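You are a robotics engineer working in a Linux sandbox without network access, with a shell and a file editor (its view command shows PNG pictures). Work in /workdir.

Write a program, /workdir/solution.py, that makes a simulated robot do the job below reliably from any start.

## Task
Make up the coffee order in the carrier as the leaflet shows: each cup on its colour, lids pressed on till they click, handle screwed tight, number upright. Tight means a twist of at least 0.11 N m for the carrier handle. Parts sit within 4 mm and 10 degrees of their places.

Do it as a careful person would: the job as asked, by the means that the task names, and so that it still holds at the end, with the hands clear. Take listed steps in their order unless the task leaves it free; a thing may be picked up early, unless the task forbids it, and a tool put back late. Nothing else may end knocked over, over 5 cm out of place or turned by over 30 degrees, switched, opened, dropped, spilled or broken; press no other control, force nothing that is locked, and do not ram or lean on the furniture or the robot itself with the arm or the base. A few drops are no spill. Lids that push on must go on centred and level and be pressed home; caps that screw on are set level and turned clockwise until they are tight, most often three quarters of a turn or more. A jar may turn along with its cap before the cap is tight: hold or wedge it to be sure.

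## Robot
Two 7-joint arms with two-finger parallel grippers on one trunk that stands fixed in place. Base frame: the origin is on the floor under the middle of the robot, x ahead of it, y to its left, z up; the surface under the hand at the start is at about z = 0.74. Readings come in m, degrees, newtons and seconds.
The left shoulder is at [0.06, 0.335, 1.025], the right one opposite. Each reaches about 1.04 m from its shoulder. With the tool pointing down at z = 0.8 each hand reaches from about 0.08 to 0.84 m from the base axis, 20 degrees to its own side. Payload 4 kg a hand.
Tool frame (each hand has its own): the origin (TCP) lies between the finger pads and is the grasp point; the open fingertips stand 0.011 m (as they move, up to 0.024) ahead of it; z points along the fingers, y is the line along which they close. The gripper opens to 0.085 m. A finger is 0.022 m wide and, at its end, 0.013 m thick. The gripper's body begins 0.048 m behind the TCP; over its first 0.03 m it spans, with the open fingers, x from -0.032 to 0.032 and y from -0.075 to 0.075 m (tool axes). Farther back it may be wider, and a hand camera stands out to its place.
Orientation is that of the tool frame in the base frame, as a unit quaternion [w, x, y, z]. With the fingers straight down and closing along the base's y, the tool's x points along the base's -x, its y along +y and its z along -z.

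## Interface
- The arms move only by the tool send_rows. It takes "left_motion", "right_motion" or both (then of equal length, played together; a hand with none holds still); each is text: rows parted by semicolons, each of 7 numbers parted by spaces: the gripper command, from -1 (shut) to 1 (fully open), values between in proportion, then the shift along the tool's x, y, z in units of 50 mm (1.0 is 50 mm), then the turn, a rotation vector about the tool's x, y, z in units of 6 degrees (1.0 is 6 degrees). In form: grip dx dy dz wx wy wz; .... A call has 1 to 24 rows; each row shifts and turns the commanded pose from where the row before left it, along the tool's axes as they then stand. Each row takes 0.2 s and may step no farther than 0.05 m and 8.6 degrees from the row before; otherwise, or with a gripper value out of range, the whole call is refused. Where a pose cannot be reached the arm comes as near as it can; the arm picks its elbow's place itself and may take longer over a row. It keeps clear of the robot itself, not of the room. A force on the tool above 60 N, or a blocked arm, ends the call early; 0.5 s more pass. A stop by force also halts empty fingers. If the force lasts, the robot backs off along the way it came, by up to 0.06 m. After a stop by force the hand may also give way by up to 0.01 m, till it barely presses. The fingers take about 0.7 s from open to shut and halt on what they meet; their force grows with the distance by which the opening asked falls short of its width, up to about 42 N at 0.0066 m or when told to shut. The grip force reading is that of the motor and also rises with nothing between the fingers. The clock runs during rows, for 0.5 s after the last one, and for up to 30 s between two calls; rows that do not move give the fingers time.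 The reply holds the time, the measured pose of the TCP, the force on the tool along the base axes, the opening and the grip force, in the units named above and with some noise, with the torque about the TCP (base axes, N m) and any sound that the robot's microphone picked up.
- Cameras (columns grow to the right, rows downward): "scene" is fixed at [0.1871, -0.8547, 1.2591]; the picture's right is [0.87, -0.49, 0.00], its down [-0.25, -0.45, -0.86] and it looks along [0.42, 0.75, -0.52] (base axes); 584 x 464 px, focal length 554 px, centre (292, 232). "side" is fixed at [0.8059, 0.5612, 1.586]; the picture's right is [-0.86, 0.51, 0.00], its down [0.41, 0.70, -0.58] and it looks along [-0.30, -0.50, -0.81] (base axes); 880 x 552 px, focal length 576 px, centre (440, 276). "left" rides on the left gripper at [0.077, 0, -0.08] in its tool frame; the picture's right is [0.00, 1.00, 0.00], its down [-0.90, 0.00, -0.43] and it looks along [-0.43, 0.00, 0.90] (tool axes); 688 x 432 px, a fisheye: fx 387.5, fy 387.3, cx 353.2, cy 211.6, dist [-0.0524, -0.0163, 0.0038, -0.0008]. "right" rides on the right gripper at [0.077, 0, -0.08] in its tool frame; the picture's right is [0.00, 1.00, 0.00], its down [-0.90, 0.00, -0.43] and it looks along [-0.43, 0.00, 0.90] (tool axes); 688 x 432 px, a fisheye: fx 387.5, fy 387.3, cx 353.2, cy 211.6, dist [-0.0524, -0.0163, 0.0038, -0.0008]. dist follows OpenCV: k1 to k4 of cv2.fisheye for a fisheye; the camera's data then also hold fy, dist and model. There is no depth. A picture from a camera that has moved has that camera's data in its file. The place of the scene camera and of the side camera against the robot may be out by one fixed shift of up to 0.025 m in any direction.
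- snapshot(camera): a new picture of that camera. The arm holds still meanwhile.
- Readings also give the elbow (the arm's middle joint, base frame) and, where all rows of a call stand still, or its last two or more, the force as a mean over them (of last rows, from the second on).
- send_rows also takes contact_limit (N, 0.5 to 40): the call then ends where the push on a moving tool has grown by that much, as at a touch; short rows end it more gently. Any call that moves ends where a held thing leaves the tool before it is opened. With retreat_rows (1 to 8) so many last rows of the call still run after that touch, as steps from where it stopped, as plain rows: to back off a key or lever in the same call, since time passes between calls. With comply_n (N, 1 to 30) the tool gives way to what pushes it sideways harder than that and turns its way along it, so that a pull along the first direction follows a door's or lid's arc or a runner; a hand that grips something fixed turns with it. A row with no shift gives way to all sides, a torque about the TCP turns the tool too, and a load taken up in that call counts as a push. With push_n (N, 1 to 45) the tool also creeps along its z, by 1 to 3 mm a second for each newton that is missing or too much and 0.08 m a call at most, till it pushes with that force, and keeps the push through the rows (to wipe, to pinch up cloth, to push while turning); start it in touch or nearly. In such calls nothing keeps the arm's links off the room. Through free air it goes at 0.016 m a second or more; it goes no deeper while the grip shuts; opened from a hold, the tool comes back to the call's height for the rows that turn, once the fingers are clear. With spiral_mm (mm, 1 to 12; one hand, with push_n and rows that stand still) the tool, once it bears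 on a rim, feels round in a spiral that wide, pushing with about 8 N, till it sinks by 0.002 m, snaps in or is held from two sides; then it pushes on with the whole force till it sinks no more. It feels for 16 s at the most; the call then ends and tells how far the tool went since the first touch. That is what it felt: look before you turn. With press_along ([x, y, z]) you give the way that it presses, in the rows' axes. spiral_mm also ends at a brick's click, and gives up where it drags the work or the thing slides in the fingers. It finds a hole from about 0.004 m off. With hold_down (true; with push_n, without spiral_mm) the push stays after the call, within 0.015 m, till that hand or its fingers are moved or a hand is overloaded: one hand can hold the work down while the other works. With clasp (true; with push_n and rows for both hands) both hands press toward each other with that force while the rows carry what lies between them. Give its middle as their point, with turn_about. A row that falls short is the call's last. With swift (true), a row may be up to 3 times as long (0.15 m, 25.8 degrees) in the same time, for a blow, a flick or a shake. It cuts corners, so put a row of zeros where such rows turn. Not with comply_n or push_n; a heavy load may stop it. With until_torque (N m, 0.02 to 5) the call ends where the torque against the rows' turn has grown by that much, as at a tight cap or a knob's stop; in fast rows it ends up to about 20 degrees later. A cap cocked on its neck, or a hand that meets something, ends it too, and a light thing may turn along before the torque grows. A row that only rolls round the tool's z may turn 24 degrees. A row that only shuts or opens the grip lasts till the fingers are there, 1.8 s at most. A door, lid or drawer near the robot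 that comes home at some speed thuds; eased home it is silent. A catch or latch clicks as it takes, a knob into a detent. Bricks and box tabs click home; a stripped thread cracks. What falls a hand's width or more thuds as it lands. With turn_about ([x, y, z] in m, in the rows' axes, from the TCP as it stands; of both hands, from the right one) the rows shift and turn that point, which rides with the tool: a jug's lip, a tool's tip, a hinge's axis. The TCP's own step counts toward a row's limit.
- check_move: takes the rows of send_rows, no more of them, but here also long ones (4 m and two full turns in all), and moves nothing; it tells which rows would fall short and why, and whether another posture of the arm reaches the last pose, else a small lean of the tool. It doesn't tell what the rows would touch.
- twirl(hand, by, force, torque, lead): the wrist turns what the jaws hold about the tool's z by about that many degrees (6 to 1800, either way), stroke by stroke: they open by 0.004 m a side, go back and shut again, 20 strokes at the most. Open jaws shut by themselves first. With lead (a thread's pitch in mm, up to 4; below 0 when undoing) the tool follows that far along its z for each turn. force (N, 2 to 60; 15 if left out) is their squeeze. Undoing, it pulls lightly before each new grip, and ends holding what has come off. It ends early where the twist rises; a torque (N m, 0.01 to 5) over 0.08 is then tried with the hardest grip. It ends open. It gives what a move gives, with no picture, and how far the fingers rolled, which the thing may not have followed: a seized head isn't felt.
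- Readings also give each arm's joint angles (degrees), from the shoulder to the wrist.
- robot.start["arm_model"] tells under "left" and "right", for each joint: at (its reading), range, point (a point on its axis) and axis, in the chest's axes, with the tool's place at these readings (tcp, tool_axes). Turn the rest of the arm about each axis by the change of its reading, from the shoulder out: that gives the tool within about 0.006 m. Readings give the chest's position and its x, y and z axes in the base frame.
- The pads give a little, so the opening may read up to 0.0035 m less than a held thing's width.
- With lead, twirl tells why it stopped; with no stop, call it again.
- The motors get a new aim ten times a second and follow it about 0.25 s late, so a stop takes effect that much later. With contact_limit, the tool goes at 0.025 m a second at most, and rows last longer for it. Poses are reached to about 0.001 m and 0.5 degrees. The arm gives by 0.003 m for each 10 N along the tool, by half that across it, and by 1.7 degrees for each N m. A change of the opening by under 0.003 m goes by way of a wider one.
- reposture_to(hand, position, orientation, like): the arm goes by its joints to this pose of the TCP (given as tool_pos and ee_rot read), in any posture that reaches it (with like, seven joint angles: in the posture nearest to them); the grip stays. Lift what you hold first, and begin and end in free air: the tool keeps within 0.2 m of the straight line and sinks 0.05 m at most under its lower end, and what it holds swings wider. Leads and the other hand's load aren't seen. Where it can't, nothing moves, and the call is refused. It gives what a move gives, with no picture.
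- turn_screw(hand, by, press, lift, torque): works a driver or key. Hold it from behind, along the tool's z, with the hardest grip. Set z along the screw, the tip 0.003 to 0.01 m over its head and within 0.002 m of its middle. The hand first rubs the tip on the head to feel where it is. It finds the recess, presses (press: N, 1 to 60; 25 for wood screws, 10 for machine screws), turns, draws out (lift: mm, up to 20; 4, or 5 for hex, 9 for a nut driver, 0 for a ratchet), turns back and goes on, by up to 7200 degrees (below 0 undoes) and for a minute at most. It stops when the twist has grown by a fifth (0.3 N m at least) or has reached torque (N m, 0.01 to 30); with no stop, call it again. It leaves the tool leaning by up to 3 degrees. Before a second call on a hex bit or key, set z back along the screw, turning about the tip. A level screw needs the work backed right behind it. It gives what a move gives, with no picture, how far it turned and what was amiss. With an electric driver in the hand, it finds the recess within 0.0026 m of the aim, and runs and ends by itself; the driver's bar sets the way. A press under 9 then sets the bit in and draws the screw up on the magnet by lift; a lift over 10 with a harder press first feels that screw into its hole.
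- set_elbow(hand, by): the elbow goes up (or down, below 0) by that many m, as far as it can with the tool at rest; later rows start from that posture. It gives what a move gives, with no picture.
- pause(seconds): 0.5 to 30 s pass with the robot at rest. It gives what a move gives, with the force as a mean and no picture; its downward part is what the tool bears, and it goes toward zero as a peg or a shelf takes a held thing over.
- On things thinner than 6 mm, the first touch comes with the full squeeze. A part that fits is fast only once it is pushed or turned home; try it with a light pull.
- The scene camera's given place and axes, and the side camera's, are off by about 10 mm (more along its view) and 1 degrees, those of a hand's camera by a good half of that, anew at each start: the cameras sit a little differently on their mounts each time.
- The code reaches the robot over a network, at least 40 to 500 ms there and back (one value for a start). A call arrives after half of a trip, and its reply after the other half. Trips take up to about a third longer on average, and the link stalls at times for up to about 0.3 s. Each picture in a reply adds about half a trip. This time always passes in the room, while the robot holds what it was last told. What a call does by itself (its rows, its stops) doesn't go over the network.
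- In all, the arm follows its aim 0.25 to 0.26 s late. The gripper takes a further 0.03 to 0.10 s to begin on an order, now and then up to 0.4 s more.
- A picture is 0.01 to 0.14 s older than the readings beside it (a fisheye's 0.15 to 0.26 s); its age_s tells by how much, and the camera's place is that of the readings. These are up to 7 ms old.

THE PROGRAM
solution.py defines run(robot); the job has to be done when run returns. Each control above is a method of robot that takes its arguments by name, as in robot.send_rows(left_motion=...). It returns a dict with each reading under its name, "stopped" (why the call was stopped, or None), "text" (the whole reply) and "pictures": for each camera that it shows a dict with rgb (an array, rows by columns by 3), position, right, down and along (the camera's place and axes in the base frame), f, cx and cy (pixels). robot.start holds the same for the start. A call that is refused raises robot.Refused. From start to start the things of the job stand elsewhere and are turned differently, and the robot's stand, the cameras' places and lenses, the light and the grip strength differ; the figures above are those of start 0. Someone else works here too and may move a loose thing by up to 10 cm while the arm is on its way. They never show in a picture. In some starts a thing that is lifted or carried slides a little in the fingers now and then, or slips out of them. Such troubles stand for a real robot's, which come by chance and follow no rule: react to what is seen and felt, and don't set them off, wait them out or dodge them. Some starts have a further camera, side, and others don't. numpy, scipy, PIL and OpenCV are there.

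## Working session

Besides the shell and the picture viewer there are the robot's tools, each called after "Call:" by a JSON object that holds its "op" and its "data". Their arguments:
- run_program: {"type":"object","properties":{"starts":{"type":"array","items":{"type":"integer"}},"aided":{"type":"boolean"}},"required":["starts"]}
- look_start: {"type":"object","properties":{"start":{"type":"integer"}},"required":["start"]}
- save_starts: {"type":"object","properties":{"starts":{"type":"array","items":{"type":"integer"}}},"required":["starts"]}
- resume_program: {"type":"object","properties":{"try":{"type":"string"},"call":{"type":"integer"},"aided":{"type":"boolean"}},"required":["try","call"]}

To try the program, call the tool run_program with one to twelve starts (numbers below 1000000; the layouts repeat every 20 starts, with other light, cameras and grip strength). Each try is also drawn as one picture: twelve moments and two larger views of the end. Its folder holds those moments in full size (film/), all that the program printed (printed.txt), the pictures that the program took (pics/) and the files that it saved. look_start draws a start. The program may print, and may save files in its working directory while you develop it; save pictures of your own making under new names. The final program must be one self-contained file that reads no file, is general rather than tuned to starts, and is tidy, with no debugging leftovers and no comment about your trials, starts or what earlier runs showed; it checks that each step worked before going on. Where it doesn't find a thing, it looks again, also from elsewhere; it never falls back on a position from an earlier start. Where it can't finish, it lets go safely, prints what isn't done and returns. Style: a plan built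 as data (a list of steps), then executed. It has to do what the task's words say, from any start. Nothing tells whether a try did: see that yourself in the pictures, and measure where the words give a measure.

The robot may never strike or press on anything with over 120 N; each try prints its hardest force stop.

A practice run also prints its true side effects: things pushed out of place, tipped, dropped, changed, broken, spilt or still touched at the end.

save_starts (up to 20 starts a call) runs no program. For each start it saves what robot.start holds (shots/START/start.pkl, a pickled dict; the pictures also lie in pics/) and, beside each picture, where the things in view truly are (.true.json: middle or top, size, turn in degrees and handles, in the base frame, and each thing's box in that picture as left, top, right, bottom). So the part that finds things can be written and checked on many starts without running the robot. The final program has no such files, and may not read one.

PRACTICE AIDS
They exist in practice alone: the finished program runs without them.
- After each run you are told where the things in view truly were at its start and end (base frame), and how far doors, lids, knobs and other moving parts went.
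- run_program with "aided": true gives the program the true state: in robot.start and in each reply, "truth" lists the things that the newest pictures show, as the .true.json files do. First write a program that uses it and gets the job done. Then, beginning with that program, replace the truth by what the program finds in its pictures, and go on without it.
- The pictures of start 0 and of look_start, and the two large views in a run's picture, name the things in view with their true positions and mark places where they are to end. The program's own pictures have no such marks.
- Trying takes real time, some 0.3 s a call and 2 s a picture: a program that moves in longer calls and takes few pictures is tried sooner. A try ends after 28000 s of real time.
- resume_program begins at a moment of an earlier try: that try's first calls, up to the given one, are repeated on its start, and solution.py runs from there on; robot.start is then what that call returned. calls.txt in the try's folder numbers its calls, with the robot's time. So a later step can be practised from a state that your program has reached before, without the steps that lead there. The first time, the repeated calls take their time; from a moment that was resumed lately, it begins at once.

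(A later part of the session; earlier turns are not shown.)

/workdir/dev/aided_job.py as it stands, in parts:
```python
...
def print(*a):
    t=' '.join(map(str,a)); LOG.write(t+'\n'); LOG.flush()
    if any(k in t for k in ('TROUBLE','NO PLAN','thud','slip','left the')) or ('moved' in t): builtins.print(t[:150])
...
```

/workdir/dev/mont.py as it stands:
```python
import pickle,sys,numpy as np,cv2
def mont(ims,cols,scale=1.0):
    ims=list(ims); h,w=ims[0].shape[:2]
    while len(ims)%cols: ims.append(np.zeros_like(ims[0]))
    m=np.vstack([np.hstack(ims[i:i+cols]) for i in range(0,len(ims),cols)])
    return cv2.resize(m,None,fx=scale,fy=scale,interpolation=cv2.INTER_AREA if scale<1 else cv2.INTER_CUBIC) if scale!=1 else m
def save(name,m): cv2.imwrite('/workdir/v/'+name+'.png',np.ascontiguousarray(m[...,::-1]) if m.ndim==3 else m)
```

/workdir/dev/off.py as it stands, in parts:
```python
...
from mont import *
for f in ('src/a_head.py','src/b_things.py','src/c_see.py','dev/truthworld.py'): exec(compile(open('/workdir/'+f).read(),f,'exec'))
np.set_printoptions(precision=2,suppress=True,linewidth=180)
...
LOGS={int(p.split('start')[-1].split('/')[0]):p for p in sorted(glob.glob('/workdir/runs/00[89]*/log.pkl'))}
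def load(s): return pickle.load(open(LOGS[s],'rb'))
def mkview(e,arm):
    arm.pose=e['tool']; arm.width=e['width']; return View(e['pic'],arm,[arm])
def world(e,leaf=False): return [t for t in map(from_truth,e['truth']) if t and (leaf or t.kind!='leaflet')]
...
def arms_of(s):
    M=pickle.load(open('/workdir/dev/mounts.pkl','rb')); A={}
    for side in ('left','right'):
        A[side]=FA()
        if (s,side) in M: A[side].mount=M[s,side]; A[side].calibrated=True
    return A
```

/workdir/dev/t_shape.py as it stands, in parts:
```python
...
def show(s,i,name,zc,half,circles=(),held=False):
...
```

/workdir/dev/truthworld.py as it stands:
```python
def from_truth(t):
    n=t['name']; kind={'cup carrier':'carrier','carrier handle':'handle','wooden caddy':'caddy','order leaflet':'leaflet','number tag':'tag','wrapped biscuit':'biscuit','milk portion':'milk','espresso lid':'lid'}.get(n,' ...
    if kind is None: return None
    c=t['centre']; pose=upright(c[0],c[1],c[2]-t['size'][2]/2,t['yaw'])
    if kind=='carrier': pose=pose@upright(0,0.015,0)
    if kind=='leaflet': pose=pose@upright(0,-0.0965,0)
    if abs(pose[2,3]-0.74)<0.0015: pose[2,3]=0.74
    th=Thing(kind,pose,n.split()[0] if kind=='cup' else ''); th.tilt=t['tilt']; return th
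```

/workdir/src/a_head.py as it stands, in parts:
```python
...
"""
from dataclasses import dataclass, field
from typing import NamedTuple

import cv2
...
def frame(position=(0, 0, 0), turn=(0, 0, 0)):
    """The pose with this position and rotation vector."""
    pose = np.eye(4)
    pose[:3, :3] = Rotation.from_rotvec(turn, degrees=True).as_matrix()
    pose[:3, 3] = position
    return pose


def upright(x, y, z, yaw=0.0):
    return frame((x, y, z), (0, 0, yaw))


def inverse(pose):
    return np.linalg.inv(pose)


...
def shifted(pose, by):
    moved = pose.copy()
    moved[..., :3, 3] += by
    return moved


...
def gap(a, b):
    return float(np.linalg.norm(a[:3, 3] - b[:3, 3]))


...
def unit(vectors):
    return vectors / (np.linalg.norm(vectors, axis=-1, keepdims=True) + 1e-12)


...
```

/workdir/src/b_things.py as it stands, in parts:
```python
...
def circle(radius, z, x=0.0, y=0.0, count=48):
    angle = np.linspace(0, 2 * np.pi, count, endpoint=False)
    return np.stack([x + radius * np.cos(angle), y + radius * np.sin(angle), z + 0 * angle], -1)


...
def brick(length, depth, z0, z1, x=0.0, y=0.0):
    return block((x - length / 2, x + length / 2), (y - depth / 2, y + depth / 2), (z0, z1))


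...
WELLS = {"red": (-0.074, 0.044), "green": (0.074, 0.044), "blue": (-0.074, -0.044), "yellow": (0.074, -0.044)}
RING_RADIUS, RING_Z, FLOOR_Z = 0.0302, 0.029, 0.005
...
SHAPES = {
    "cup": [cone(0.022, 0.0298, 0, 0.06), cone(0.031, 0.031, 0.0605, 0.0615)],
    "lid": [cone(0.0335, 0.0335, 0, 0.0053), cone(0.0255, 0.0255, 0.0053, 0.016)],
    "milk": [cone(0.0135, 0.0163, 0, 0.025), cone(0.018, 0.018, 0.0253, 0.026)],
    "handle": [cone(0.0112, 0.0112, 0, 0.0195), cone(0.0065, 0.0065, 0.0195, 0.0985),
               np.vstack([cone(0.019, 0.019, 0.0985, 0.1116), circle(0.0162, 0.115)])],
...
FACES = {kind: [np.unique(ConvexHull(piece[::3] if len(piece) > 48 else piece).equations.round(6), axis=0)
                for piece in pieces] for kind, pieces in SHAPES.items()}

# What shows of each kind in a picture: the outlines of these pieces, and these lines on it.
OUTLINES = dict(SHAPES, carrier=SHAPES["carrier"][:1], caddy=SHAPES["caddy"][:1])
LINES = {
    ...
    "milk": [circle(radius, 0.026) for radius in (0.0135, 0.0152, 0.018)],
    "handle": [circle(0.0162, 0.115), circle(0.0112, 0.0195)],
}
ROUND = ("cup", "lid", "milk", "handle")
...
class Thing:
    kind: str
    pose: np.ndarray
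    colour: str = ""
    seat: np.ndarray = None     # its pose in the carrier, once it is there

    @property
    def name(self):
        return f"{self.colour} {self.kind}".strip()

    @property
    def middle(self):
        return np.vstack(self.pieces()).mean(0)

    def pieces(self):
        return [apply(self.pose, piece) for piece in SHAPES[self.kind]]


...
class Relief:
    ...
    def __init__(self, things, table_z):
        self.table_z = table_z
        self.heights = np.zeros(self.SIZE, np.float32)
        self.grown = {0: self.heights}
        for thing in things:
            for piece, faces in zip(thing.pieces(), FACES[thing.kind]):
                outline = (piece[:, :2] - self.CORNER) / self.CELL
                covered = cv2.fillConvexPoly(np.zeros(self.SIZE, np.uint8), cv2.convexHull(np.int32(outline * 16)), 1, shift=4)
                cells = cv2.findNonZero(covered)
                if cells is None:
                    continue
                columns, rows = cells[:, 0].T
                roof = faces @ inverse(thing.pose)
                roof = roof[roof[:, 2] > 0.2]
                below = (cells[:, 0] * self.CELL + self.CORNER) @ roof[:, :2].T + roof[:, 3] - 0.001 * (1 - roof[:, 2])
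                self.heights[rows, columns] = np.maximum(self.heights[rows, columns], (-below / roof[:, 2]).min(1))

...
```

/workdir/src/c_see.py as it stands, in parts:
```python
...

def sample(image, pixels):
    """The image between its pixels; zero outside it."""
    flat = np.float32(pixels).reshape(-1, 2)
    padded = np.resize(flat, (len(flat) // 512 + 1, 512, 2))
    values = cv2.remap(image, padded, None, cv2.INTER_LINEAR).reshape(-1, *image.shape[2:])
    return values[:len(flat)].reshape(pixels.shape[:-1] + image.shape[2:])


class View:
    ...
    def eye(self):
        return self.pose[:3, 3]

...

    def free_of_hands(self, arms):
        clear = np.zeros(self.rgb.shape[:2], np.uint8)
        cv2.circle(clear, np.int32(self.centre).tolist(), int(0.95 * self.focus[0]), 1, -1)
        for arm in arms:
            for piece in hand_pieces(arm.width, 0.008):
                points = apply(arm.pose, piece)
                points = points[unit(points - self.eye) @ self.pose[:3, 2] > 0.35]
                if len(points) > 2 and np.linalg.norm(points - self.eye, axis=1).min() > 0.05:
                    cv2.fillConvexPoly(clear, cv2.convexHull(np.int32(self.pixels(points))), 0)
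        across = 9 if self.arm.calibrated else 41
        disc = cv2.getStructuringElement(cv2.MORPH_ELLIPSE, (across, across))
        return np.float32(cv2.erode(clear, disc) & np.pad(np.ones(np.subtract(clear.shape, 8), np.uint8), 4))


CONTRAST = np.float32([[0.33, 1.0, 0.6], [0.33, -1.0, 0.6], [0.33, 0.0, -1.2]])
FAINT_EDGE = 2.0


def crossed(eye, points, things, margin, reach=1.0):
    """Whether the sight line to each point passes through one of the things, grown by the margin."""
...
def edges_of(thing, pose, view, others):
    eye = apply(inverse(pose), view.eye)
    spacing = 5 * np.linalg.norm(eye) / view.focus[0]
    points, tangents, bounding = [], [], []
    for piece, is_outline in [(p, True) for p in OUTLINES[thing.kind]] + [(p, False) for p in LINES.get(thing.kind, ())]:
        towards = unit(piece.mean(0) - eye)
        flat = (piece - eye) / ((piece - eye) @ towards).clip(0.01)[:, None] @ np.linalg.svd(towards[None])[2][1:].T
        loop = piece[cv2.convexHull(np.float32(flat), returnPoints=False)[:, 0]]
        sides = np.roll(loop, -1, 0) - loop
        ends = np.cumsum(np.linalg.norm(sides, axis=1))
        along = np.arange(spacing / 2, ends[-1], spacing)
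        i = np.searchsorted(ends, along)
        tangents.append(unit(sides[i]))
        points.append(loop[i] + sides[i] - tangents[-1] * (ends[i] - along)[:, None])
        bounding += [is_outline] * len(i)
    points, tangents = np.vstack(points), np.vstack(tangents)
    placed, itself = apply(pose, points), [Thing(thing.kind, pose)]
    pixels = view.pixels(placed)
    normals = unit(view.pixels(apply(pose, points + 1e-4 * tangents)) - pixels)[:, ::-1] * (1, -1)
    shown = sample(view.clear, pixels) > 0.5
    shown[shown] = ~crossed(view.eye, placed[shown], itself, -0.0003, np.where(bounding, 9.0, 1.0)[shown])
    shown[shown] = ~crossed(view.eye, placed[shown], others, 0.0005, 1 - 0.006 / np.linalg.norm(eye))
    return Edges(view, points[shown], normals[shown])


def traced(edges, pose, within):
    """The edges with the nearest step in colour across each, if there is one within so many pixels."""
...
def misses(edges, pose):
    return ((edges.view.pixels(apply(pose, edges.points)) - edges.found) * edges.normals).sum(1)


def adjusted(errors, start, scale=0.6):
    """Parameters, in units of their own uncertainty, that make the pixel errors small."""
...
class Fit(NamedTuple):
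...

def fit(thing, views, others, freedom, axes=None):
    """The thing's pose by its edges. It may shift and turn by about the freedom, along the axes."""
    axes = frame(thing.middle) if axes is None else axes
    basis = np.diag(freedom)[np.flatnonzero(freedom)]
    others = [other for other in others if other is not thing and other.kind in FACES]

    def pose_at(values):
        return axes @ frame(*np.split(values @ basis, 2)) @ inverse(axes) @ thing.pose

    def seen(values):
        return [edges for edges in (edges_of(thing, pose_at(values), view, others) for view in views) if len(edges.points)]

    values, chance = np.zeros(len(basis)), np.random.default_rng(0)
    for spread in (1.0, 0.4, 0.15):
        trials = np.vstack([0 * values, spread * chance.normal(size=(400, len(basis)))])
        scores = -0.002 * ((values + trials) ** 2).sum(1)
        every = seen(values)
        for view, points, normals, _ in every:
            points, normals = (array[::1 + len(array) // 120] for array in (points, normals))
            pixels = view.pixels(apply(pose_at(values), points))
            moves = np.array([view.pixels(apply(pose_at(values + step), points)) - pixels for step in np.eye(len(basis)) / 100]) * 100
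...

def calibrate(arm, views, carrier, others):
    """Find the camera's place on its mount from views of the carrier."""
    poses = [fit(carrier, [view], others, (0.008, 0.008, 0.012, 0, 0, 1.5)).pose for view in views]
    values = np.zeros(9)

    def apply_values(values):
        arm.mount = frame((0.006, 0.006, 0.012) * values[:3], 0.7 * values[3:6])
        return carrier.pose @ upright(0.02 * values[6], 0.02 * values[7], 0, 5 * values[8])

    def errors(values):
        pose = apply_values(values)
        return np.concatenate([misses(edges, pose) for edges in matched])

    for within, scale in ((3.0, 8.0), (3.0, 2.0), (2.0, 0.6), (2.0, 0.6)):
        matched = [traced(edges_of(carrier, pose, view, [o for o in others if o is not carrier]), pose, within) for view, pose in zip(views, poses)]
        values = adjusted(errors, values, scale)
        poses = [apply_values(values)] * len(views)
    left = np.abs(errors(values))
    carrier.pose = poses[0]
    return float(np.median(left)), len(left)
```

View /workdir/v/a.png

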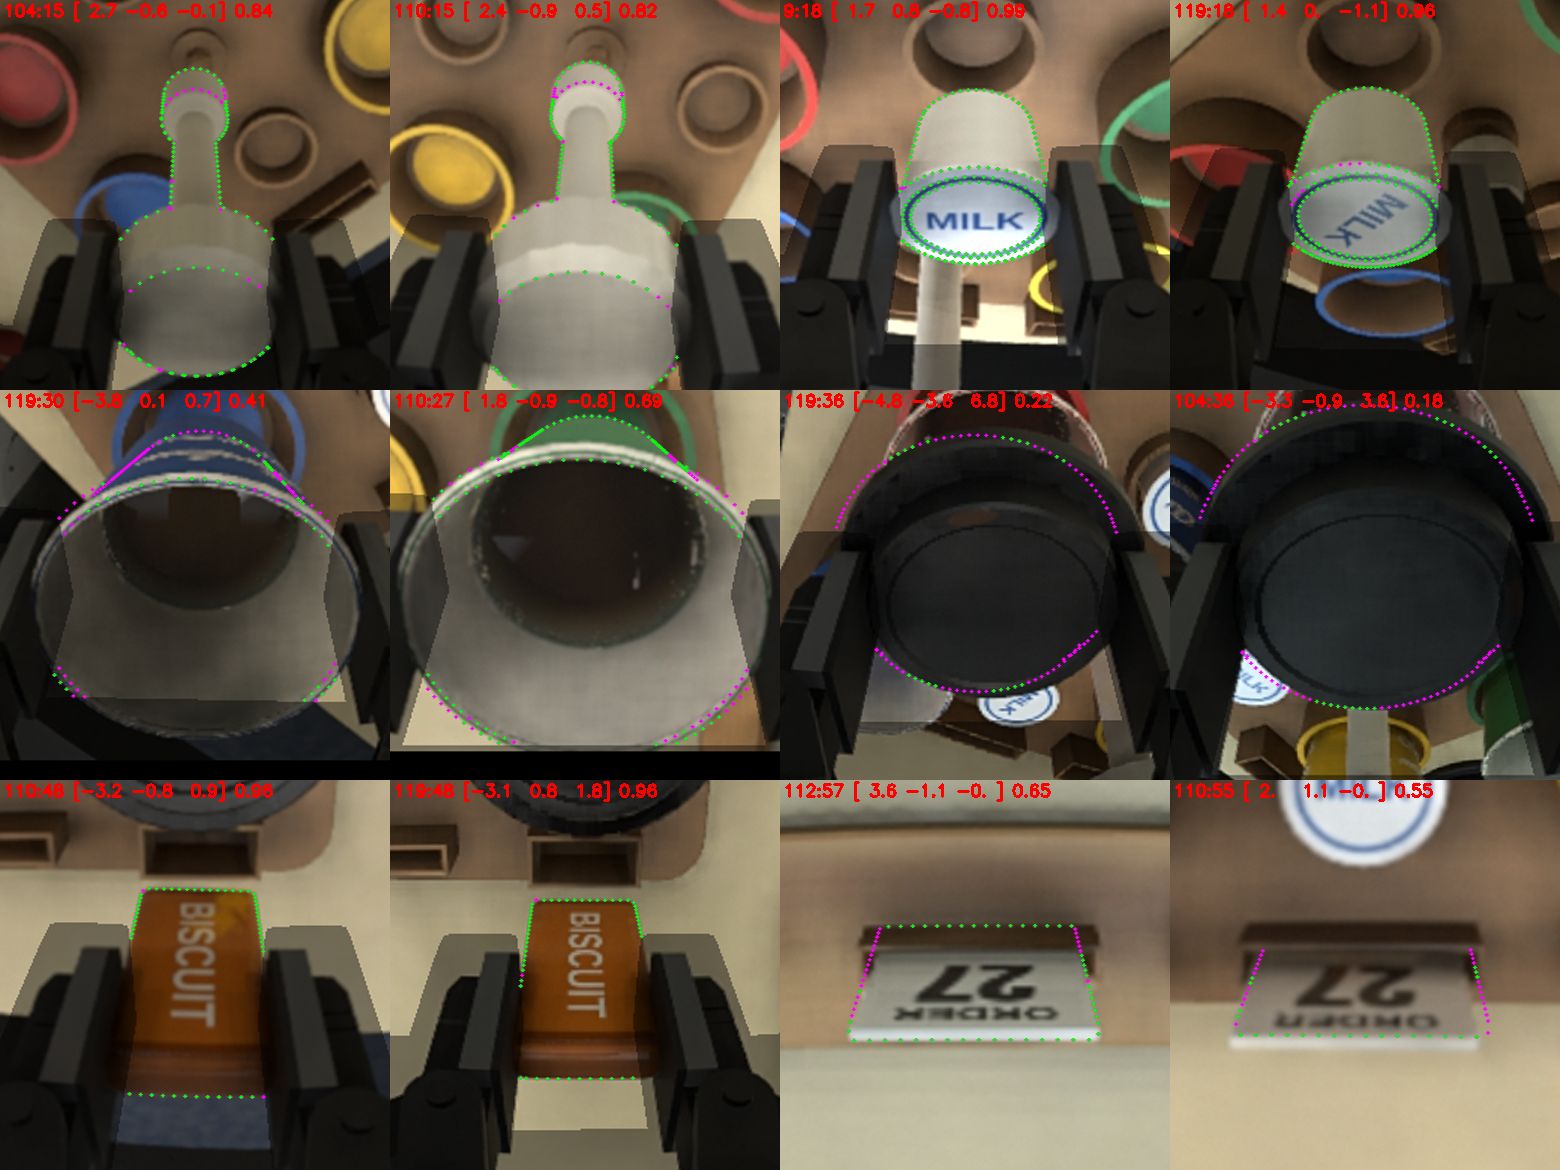

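```bash
cd /workdir; python - <<'E'
s=open('src/b_things.py').read()
s=s.replace('''    "handle": [circle(0.0162, 0.115), circle(0.0112, 0.0195)],
''','''    "handle": [circle(0.0162, 0.115)],
    "tag": [brick(0.0496, 0.003, 0.06, 0.06)],
''')
open('src/b_things.py','w').write(s)
s=open('src/c_see.py').read()
a=s.index("    values, chance = np.zeros(len(basis))"); b=s.index("def calibrate(")
s=s[:a]+'''    def better(values, spread, count):
        """Poses scattered round this one, in the order of how well they lie along the grain of the pictures."""
        trials = np.vstack([0 * values, spread * chance.normal(size=(count, len(basis)))])
        scores = -0.004 * ((values + trials) ** 2).sum(1)
        every, poses = seen(values), np.array([pose_at(values + step) for step in np.eye(len(basis) + 1)[:, 1:] / 100])
        for view, points, normals, _ in every:
            points, normals = (array[::1 + len(array) // 120] for array in (points, normals))
            pixels = view.pixels(apply(poses, points))
            moves = (pixels[1:] - pixels[0]) * 100
            blur = np.clip(0.12 * spread * np.abs((moves * normals).sum(-1)).mean(1).sum(), 0.5, 3)
            grain = sample(cv2.GaussianBlur(view.grain, (0, 0), blur), pixels[0] + np.tensordot(trials, moves, 1))
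            wanted = np.stack([normals[:, 0] ** 2 - normals[:, 1] ** 2, 2 * normals.prod(1)], 1)
            scores += (grain * wanted).sum(-1).mean(1) / len(every)
        return values + trials[np.argsort(-scores)]

    def refined(values):
        for spread in (0.35, 0.12):
            values = better(values, spread, 300)[0]
        for within in (3.0, 2.0):
            every = seen(values)
            if not every:
                return 0.0, Fit(thing.pose, 0.0, 0)
            matched = [traced(edges, pose_at(values), within) for edges in every]
            values = adjusted(lambda v: np.concatenate([misses(edges, pose_at(v)) for edges in matched]), values)
        left = np.concatenate([misses(edges, pose_at(values)) for edges in matched])
        total, count = sum(len(edges.points) for edges in every), int((np.abs(left) < 1.2).sum())
        return np.exp(-left ** 2 / 2).sum() / (total + 8) - 0.004 * values @ values, Fit(pose_at(values), count / total, count)

    chance, starts = np.random.default_rng(0), []
    for values in better(np.zeros(len(basis)), 1.0, 400 * len(basis))[:100]:
        if len(starts) < tries and all(np.linalg.norm(values - start) > 0.7 for start in starts):
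            starts.append(values)
    return max(map(refined, starts), key=lambda result: result[0])[1]


'''+s[b:]
s=s.replace("def fit(thing, views, others, freedom, axes=None):","def fit(thing, views, others, freedom, axes=None, tries=3):")
s=s.replace("others = [other for other in others if other is not thing and other.kind in FACES]","others = [other for other in others if other is not thing]")
s=s.replace("placed[shown], others, 0.0005, 1 - 0.006 / np.linalg.norm(eye))","placed[shown], others, 0.002, 1 - 0.006 / np.linalg.norm(eye))")
s=s.replace('''    for thing in things:
        local = apply(inverse(thing.pose), np.vstack([eye, points]))
''','''    for thing in things:
        local = apply(inverse(thing.pose), np.vstack([eye, points]))
        middle, radius = BOUNDS[thing.kind]
        if not (np.linalg.norm(np.cross(unit(local[1:] - local[0]), middle - local[0]), axis=1) < radius + margin).any():
            continue
''')
s=s.replace('''    @property
    def pose(self):
        return self.stated''','''    @property
    def pose(self):
        return self.stated''')
s=s.replace('''    def free_of_hands(self, arms):''','''    @cached_property
    def paints(self):
        """For each pixel, the flag of its paint; none where a hand is in the way."""
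        shade = np.log(cv2.GaussianBlur(self.rgb, (0, 0), 1.0) + 4) @ SHADE
        bright = shade[(self.clear > 0) & (shade[..., 0] > 4.4)][::7]
        beige = bright[(np.abs(bright[:, 1:] - TABLE_TINT) < (0.1, 0.09)).all(1)]
        if len(beige) < 50:
            return np.zeros(self.clear.shape, np.uint16)
        shade -= np.median(beige, 0)
        distances = [((shade[..., 0] - light) / light_range) ** 2 + ((shade[..., 1:] - tint) ** 2).sum(-1) / tint_range ** 2
                     + 2 * np.log(light_range * tint_range ** 2) for _, light, light_range, tint, tint_range in PAINTS]
        return np.uint16([paint for paint, *_ in PAINTS])[np.argmin(distances, 0)] * (self.clear > 0)

    def paint_at(self, points):
        columns, rows = np.moveaxis(np.int32(self.pixels(points) + 0.5), -1, 0)
        return self.paints[rows.clip(0, self.paints.shape[0] - 1), columns.clip(0, self.paints.shape[1] - 1)]

    def free_of_hands(self, arms):''')
s=s.replace('''CONTRAST = np.float32([[0.33, 1.0, 0.6], [0.33, -1.0, 0.6], [0.33, 0.0, -1.2]])
FAINT_EDGE = 2.0


''','')
s=s.replace('''def sample(image''','''CONTRAST = np.float32([[0.33, 1.0, 0.6], [0.33, -1.0, 0.6], [0.33, 0.0, -1.2]])     # brightness and two hues
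FAINT_EDGE = 2.0
SHADE = np.float32([[0, 1, 0], [1, -1, -1], [0, 0, 1]])     # logs of green, red by green and blue by green
TABLE_TINT = (0.04, -0.2)
TABLE, WHITE, BLACK, BROWN, COFFEE, ORANGE, RED, GREEN, BLUE, YELLOW = (1 << i for i in range(10))
COLOURS = {"red": RED, "green": GREEN, "blue": BLUE, "yellow": YELLOW}

# Each paint against the table: its lightness and the range of that, its tint and the range of that.
PAINTS = (
    (TABLE, -0.03, 0.2, (0.0, 0.0), 0.03), (WHITE, -0.05, 0.35, (-0.04, 0.14), 0.05), (WHITE, 0.05, 0.2, (-0.15, 0.3), 0.08),
    (BLACK, -1.2, 0.3, (-0.06, 0.19), 0.07), (BROWN, -0.5, 0.3, (0.18, -0.11), 0.06), (COFFEE, -1.5, 0.35, (0.2, -0.05), 0.12),
    (ORANGE, -0.5, 0.4, (0.43, -0.42), 0.13), (RED, -1.1, 0.5, (0.78, 0.04), 0.16), (GREEN, -0.75, 0.4, (-0.44, -0.18), 0.14),
    (BLUE, -0.95, 0.45, (-0.34, 0.55), 0.12), (YELLOW, -0.4, 0.4, (0.16, -0.75), 0.17))


def sample(image''')
s+='''# ---------------------------------------------------------------- searching for a thing

COATS = {"lid": BLACK, "milk": WHITE, "handle": WHITE, "tag": WHITE, "biscuit": ORANGE, "caddy": BROWN, "carrier": BROWN,
         "leaflet": WHITE, "cup": WHITE | BLACK | COFFEE | RED | GREEN | BLUE | YELLOW}


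def resting(kind, tilt):
    """A thing's pose when it rests on the plane z = 0 with this tilt and its middle over the origin."""
    pose = frame(turn=(tilt, 0, 0))
    points = np.vstack(Thing(kind, pose).pieces())
    return shifted(pose, -np.append((points.min(0) + points.max(0))[:2] / 2, points[:, 2].min()))


def signature(kind, pose):
    """Groups of points in and round a thing, each with the paints that it should show."""
    chance, thing = np.random.default_rng(0), Thing(kind, pose)
    if kind == "leaflet":
        foot, lean = np.linspace((-0.2, 0, 0), (0.2, 0, 0), 21), np.array([0, 0.63, 1])
        sides = np.linspace(0.01 * lean, 0.08 * lean, 4)
        groups = [(np.vstack([foot[[10]] + 0.02 * lean, foot + 0.008 * lean, *(sides + foot[i] for i in (0, -1))]), WHITE),
                  (foot - (0, 0.012, 0), ~WHITE), *((sides + (x, -0.02, 0), ~WHITE) for x in (-0.23, 0.23))]
        return [(apply(pose, points), paints) for points, paints in groups]
    inside, around = [thing.middle], []
    for piece in (apply(pose, piece) for piece in OUTLINES[kind]):
        hull = ConvexHull(piece)
        for face in chance.choice(len(hull.simplices), 60):
            point = chance.dirichlet((1, 1, 1)) @ piece[hull.simplices[face]]
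            inside.append(point + 0.25 * (piece.mean(0) - point))
            around.append(point + 0.011 * unit(hull.equations[face, :3] * (1, 1, 0)))
    inside, around = np.array(inside), np.array(around)
    around = around[~crossed(thing.middle + (0, 0, 9), around, [thing], 0.006, 2.0)]
    inside = np.vstack([inside[:1], chance.permutation(inside[1:])[:23]])
    groups = [(inside, COATS[kind]), (chance.permutation(around)[:24], TABLE if COATS[kind] == BROWN else TABLE | BROWN)]
    if kind == "carrier":
        groups[0] = (apply(pose, [(x, y, FLOOR_Z) for x in (0, -0.03, 0.03) for y in (-0.015, 0.02, -0.075)]), BROWN)
        groups += [(apply(pose, circle(0.008, 0.012, *WELLS[colour], 4)), paint) for colour, paint in COLOURS.items()]
    return groups


def showing(views, points, paints):
    """For each row of points, the share of them that show one of these paints."""
    seen = np.array([view.paint_at(points) for view in views])
    return ((seen & np.uint16(paints & 0xFFFF)) > 0).sum((0, -1)) / ((seen > 0).sum((0, -1)) + 0.3 * points.shape[-2])


def candidates(kind, views, area, z, tilt=0.0):
    """Poses in the area at which the paints suggest this kind of thing, with their likeness, best first."""
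    rest, stride = resting(kind, tilt), 0.005 if BOUNDS[kind][1] < 0.1 else 0.008
    groups = signature(kind, rest)
    places = np.stack(np.meshgrid(*(np.arange(*span, stride) for span in area), [z]), -1).reshape(-1, 3)
    places = places[showing(views, places[:, None] + groups[0][0][:1], groups[0][1]) > 0.3]
    yaws = [0.0] if kind in ROUND and not tilt else np.arange(0, 360, 5.0 if stride > 0.005 else 12.0)
    likeness = np.ones((len(yaws), len(places)))
    for row, yaw in zip(likeness, yaws):
        for points, paints in groups:
            alive = row > 0.05
            row[alive] *= showing(views, places[alive, None] + apply(upright(0, 0, 0, yaw), points), paints)
    best = likeness.max(0, initial=0)
    while best.max(initial=0) > 0.05:
        i = best.argmax()
        yield float(best[i]), upright(*places[i], yaws[likeness[:, i].argmax()]) @ rest
        best[np.linalg.norm(places - places[i], axis=1) < 0.022] = 0


def colour_votes(cup, views):
    """How much of each colour the views show on the cup's wall."""
    wall = apply(cup.pose, np.vstack([circle(0.0222 + 0.13 * z, z, count=24) for z in (0.01, 0.02, 0.03, 0.04)]))
    seen = np.concatenate([view.paint_at(wall[~crossed(view.eye, wall, [cup], 0.0)]) for view in views])
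    return {colour: int((seen == paint).sum()) for colour, paint in COLOURS.items()}


'''
open('src/c_see.py','w').write(s)
s=open('src/b_things.py').read()
s=s.replace('''
# What shows of each''','''BOUNDS = {kind: ((points.min(0) + points.max(0)) / 2, np.linalg.norm(np.ptp(points, axis=0)) / 2)
          for kind, points in ((kind, np.vstack(pieces)) for kind, pieces in SHAPES.items())}

# What shows of each''').replace("return np.vstack(self.pieces()).mean(0)","return apply(self.pose, BOUNDS[self.kind][0])")
open('src/b_things.py','w').write(s)
s=open('src/a_head.py').read()
s=s.replace("from dataclasses import dataclass, field\n","from dataclasses import dataclass\nfrom functools import cached_property\n")
open('src/a_head.py','w').write(s)
E
cd dev; cat > t_det.py <<'E'
from off import *
import itertools
AREA=((0.2,0.95),(-0.66,0.66))
PAL={TABLE:(200,200,150),WHITE:(255,255,255),BLACK:(0,0,0),BROWN:(150,100,60),COFFEE:(70,40,20),ORANGE:(255,130,0),RED:(255,0,0),GREEN:(0,200,0),BLUE:(0,0,255),YELLOW:(255,255,0),0:(255,0,255)}
def pim(v):
    im=np.zeros(v.rgb.shape,np.uint8)
    for k,c in PAL.items(): im[v.paints==k]=c
    return im
if __name__=='__main__':
  ims=[]
  for s in LOGS:
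    L=load(s); A=arms_of(s); es=[e for e in L if e['tag']=='survey']; V=[mkview(e,A[e['side']]) for e in es]
    W=[]
    for e in es:
        for t in world(e,True):
            if not any(t.name==o.name and gap(t.pose,o.pose)<0.01 for o in W): W.append(t)
    if s in(9,104,119): ims+=[pim(V[0]),pim(V[3]),pim(V[4])]
    out=[]
    for kind,n in (('carrier',1),('caddy',1),('leaflet',1),('lid',4),('milk',2),('handle',1),('cup',4)):
        t0=time.time(); c=list(itertools.islice(candidates(kind,V,AREA,0.74),n+2)); T=[t for t in W if t.kind==kind]
        out.append(kind+' '+' '.join(f"{l:.2f}/{min([gap(p,t.pose) for t in T] or [9])*1000:.0f}" for l,p in c)+f' ({time.time()-t0:.0f}s)')
    print(s,' | '.join(out))
  save('a',mont(ims,3,0.8))
E
python t_det.py
```

```text
0 carrier 0.60/2 (3s) | caddy 0.68/9 0.66/221 0.64/26 (2s) | leaflet 0.55/9000 0.43/9000 0.38/9000 (9s) | lid 0.82/4 0.79/6 0.76/5 0.55/17 0.53/6 0.53/18 (0s) | milk 0.75/4 0.61/6 0.50/187 0.41/519 (0s) | handle 0.39/457 0.39/453 0.34/399 (0s) | cup 0.75/4 0.67/4 0.65/8 0.56/633 0.55/657 0.55/327 (1s)
9 carrier 0.54/8 0.07/17 (3s) | caddy 0.70/8 0.64/25 0.57/288 (2s) | leaflet 0.51/8 0.46/153 0.42/32 (13s) | lid 0.87/3 0.86/3 0.83/3 0.70/2 0.57/20 0.56/20 (0s) | milk 0.77/4 0.63/5 0.46/119 0.45/228 (0s) | handle 0.46/619 0.45/619 0.43/527 (0s) | cup 0.79/3 0.72/9 0.59/4 0.57/120 0.57/7 0.53/21 (1s)
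101 carrier 0.42/6 (3s) | caddy 0.71/11 0.62/31 0.56/295 (2s) | leaflet 0.26/9000 0.25/9000 0.24/9000 (6s) | lid 0.79/7 0.73/1 0.66/8 0.62/4 0.49/22 0.43/28 (0s) | milk 0.75/6 0.70/6 0.38/198 0.36/186 (0s) | handle 0.50/4 0.39/353 0.37/409 (0s) | cup 0.73/1 0.69/2 0.69/6 0.56/311 0.53/386 0.53/8 (1s)
104 carrier 0.40/6 (3s) | caddy 0.66/10 0.62/27 0.56/16 (2s) | leaflet 0.53/4 0.40/149 0.38/125 (14s) | lid 0.87/5 0.85/1 0.85/1 0.62/19 0.58/24 0.51/23 (0s) | milk 0.71/3 0.67/3 0.46/66 0.43/424 (0s) | handle 0.48/2 0.44/197 0.43/336 (0s) | cup 0.78/8 0.63/7 0.56/661 0.53/137 0.50/153 0.49/275 (1s)
110 carrier 0.56/6 0.05/18 (3s) | caddy 0.70/9 0.64/22 0.59/32 (2s) | leaflet 0.49/6 0.45/149 0.42/125 (8s) | lid 0.88/5 0.78/6 0.77/5 0.74/6 0.51/23 0.49/21 (0s) | milk 0.76/4 0.66/6 0.45/149 0.42/234 (0s) | handle 0.42/524 0.39/550 0.33/564 (0s) | cup 0.74/8 0.74/4 0.69/8 0.68/1 0.60/17 0.56/14 (1s)
112 carrier 0.51/8 (3s) | caddy 0.75/4 0.74/27 0.60/25 (2s) | leaflet 0.54/9000 0.40/9000 0.40/9000 (9s) | lid 0.90/6 0.87/4 0.75/6 0.74/7 0.59/18 0.56/23 (0s) | milk 0.78/3 0.78/1 0.46/109 0.37/416 (0s) | handle 0.49/551 0.48/624 0.48/3 (0s) | cup 0.70/2 0.67/3 0.66/6 0.60/133 0.55/602 0.52/480 (1s)
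115 carrier 0.57/1 0.08/24 (3s) | caddy 0.68/6 0.63/29 0.60/30 (2s) | leaflet 0.36/9000 0.24/9000 0.23/9000 (5s) | lid 0.83/6 0.76/9 0.75/5 0.73/4 0.46/27 0.44/29 (0s) | milk 0.75/6 0.70/8 0.38/203 0.35/138 (0s) | handle 0.50/621 0.46/1 0.40/513 (0s) | cup 0.76/8 0.71/4 0.66/4 0.57/484 0.56/7 0.56/219 (1s)
119 carrier 0.44/2 (3s) | caddy 0.59/4 0.53/25 0.52/20 (2s) | leaflet 0.43/17 0.38/17 0.38/152 (13s) | lid 0.85/3 0.85/4 0.82/6 0.69/6 0.56/19 0.55/19 (0s) | milk 0.77/7 0.72/1 0.43/99 0.41/158 (0s) | handle 0.47/389 0.45/125 0.43/353 (0s) | cup 0.72/4 0.66/2 0.65/6 0.57/144 0.55/678 0.54/150 (1s)
```

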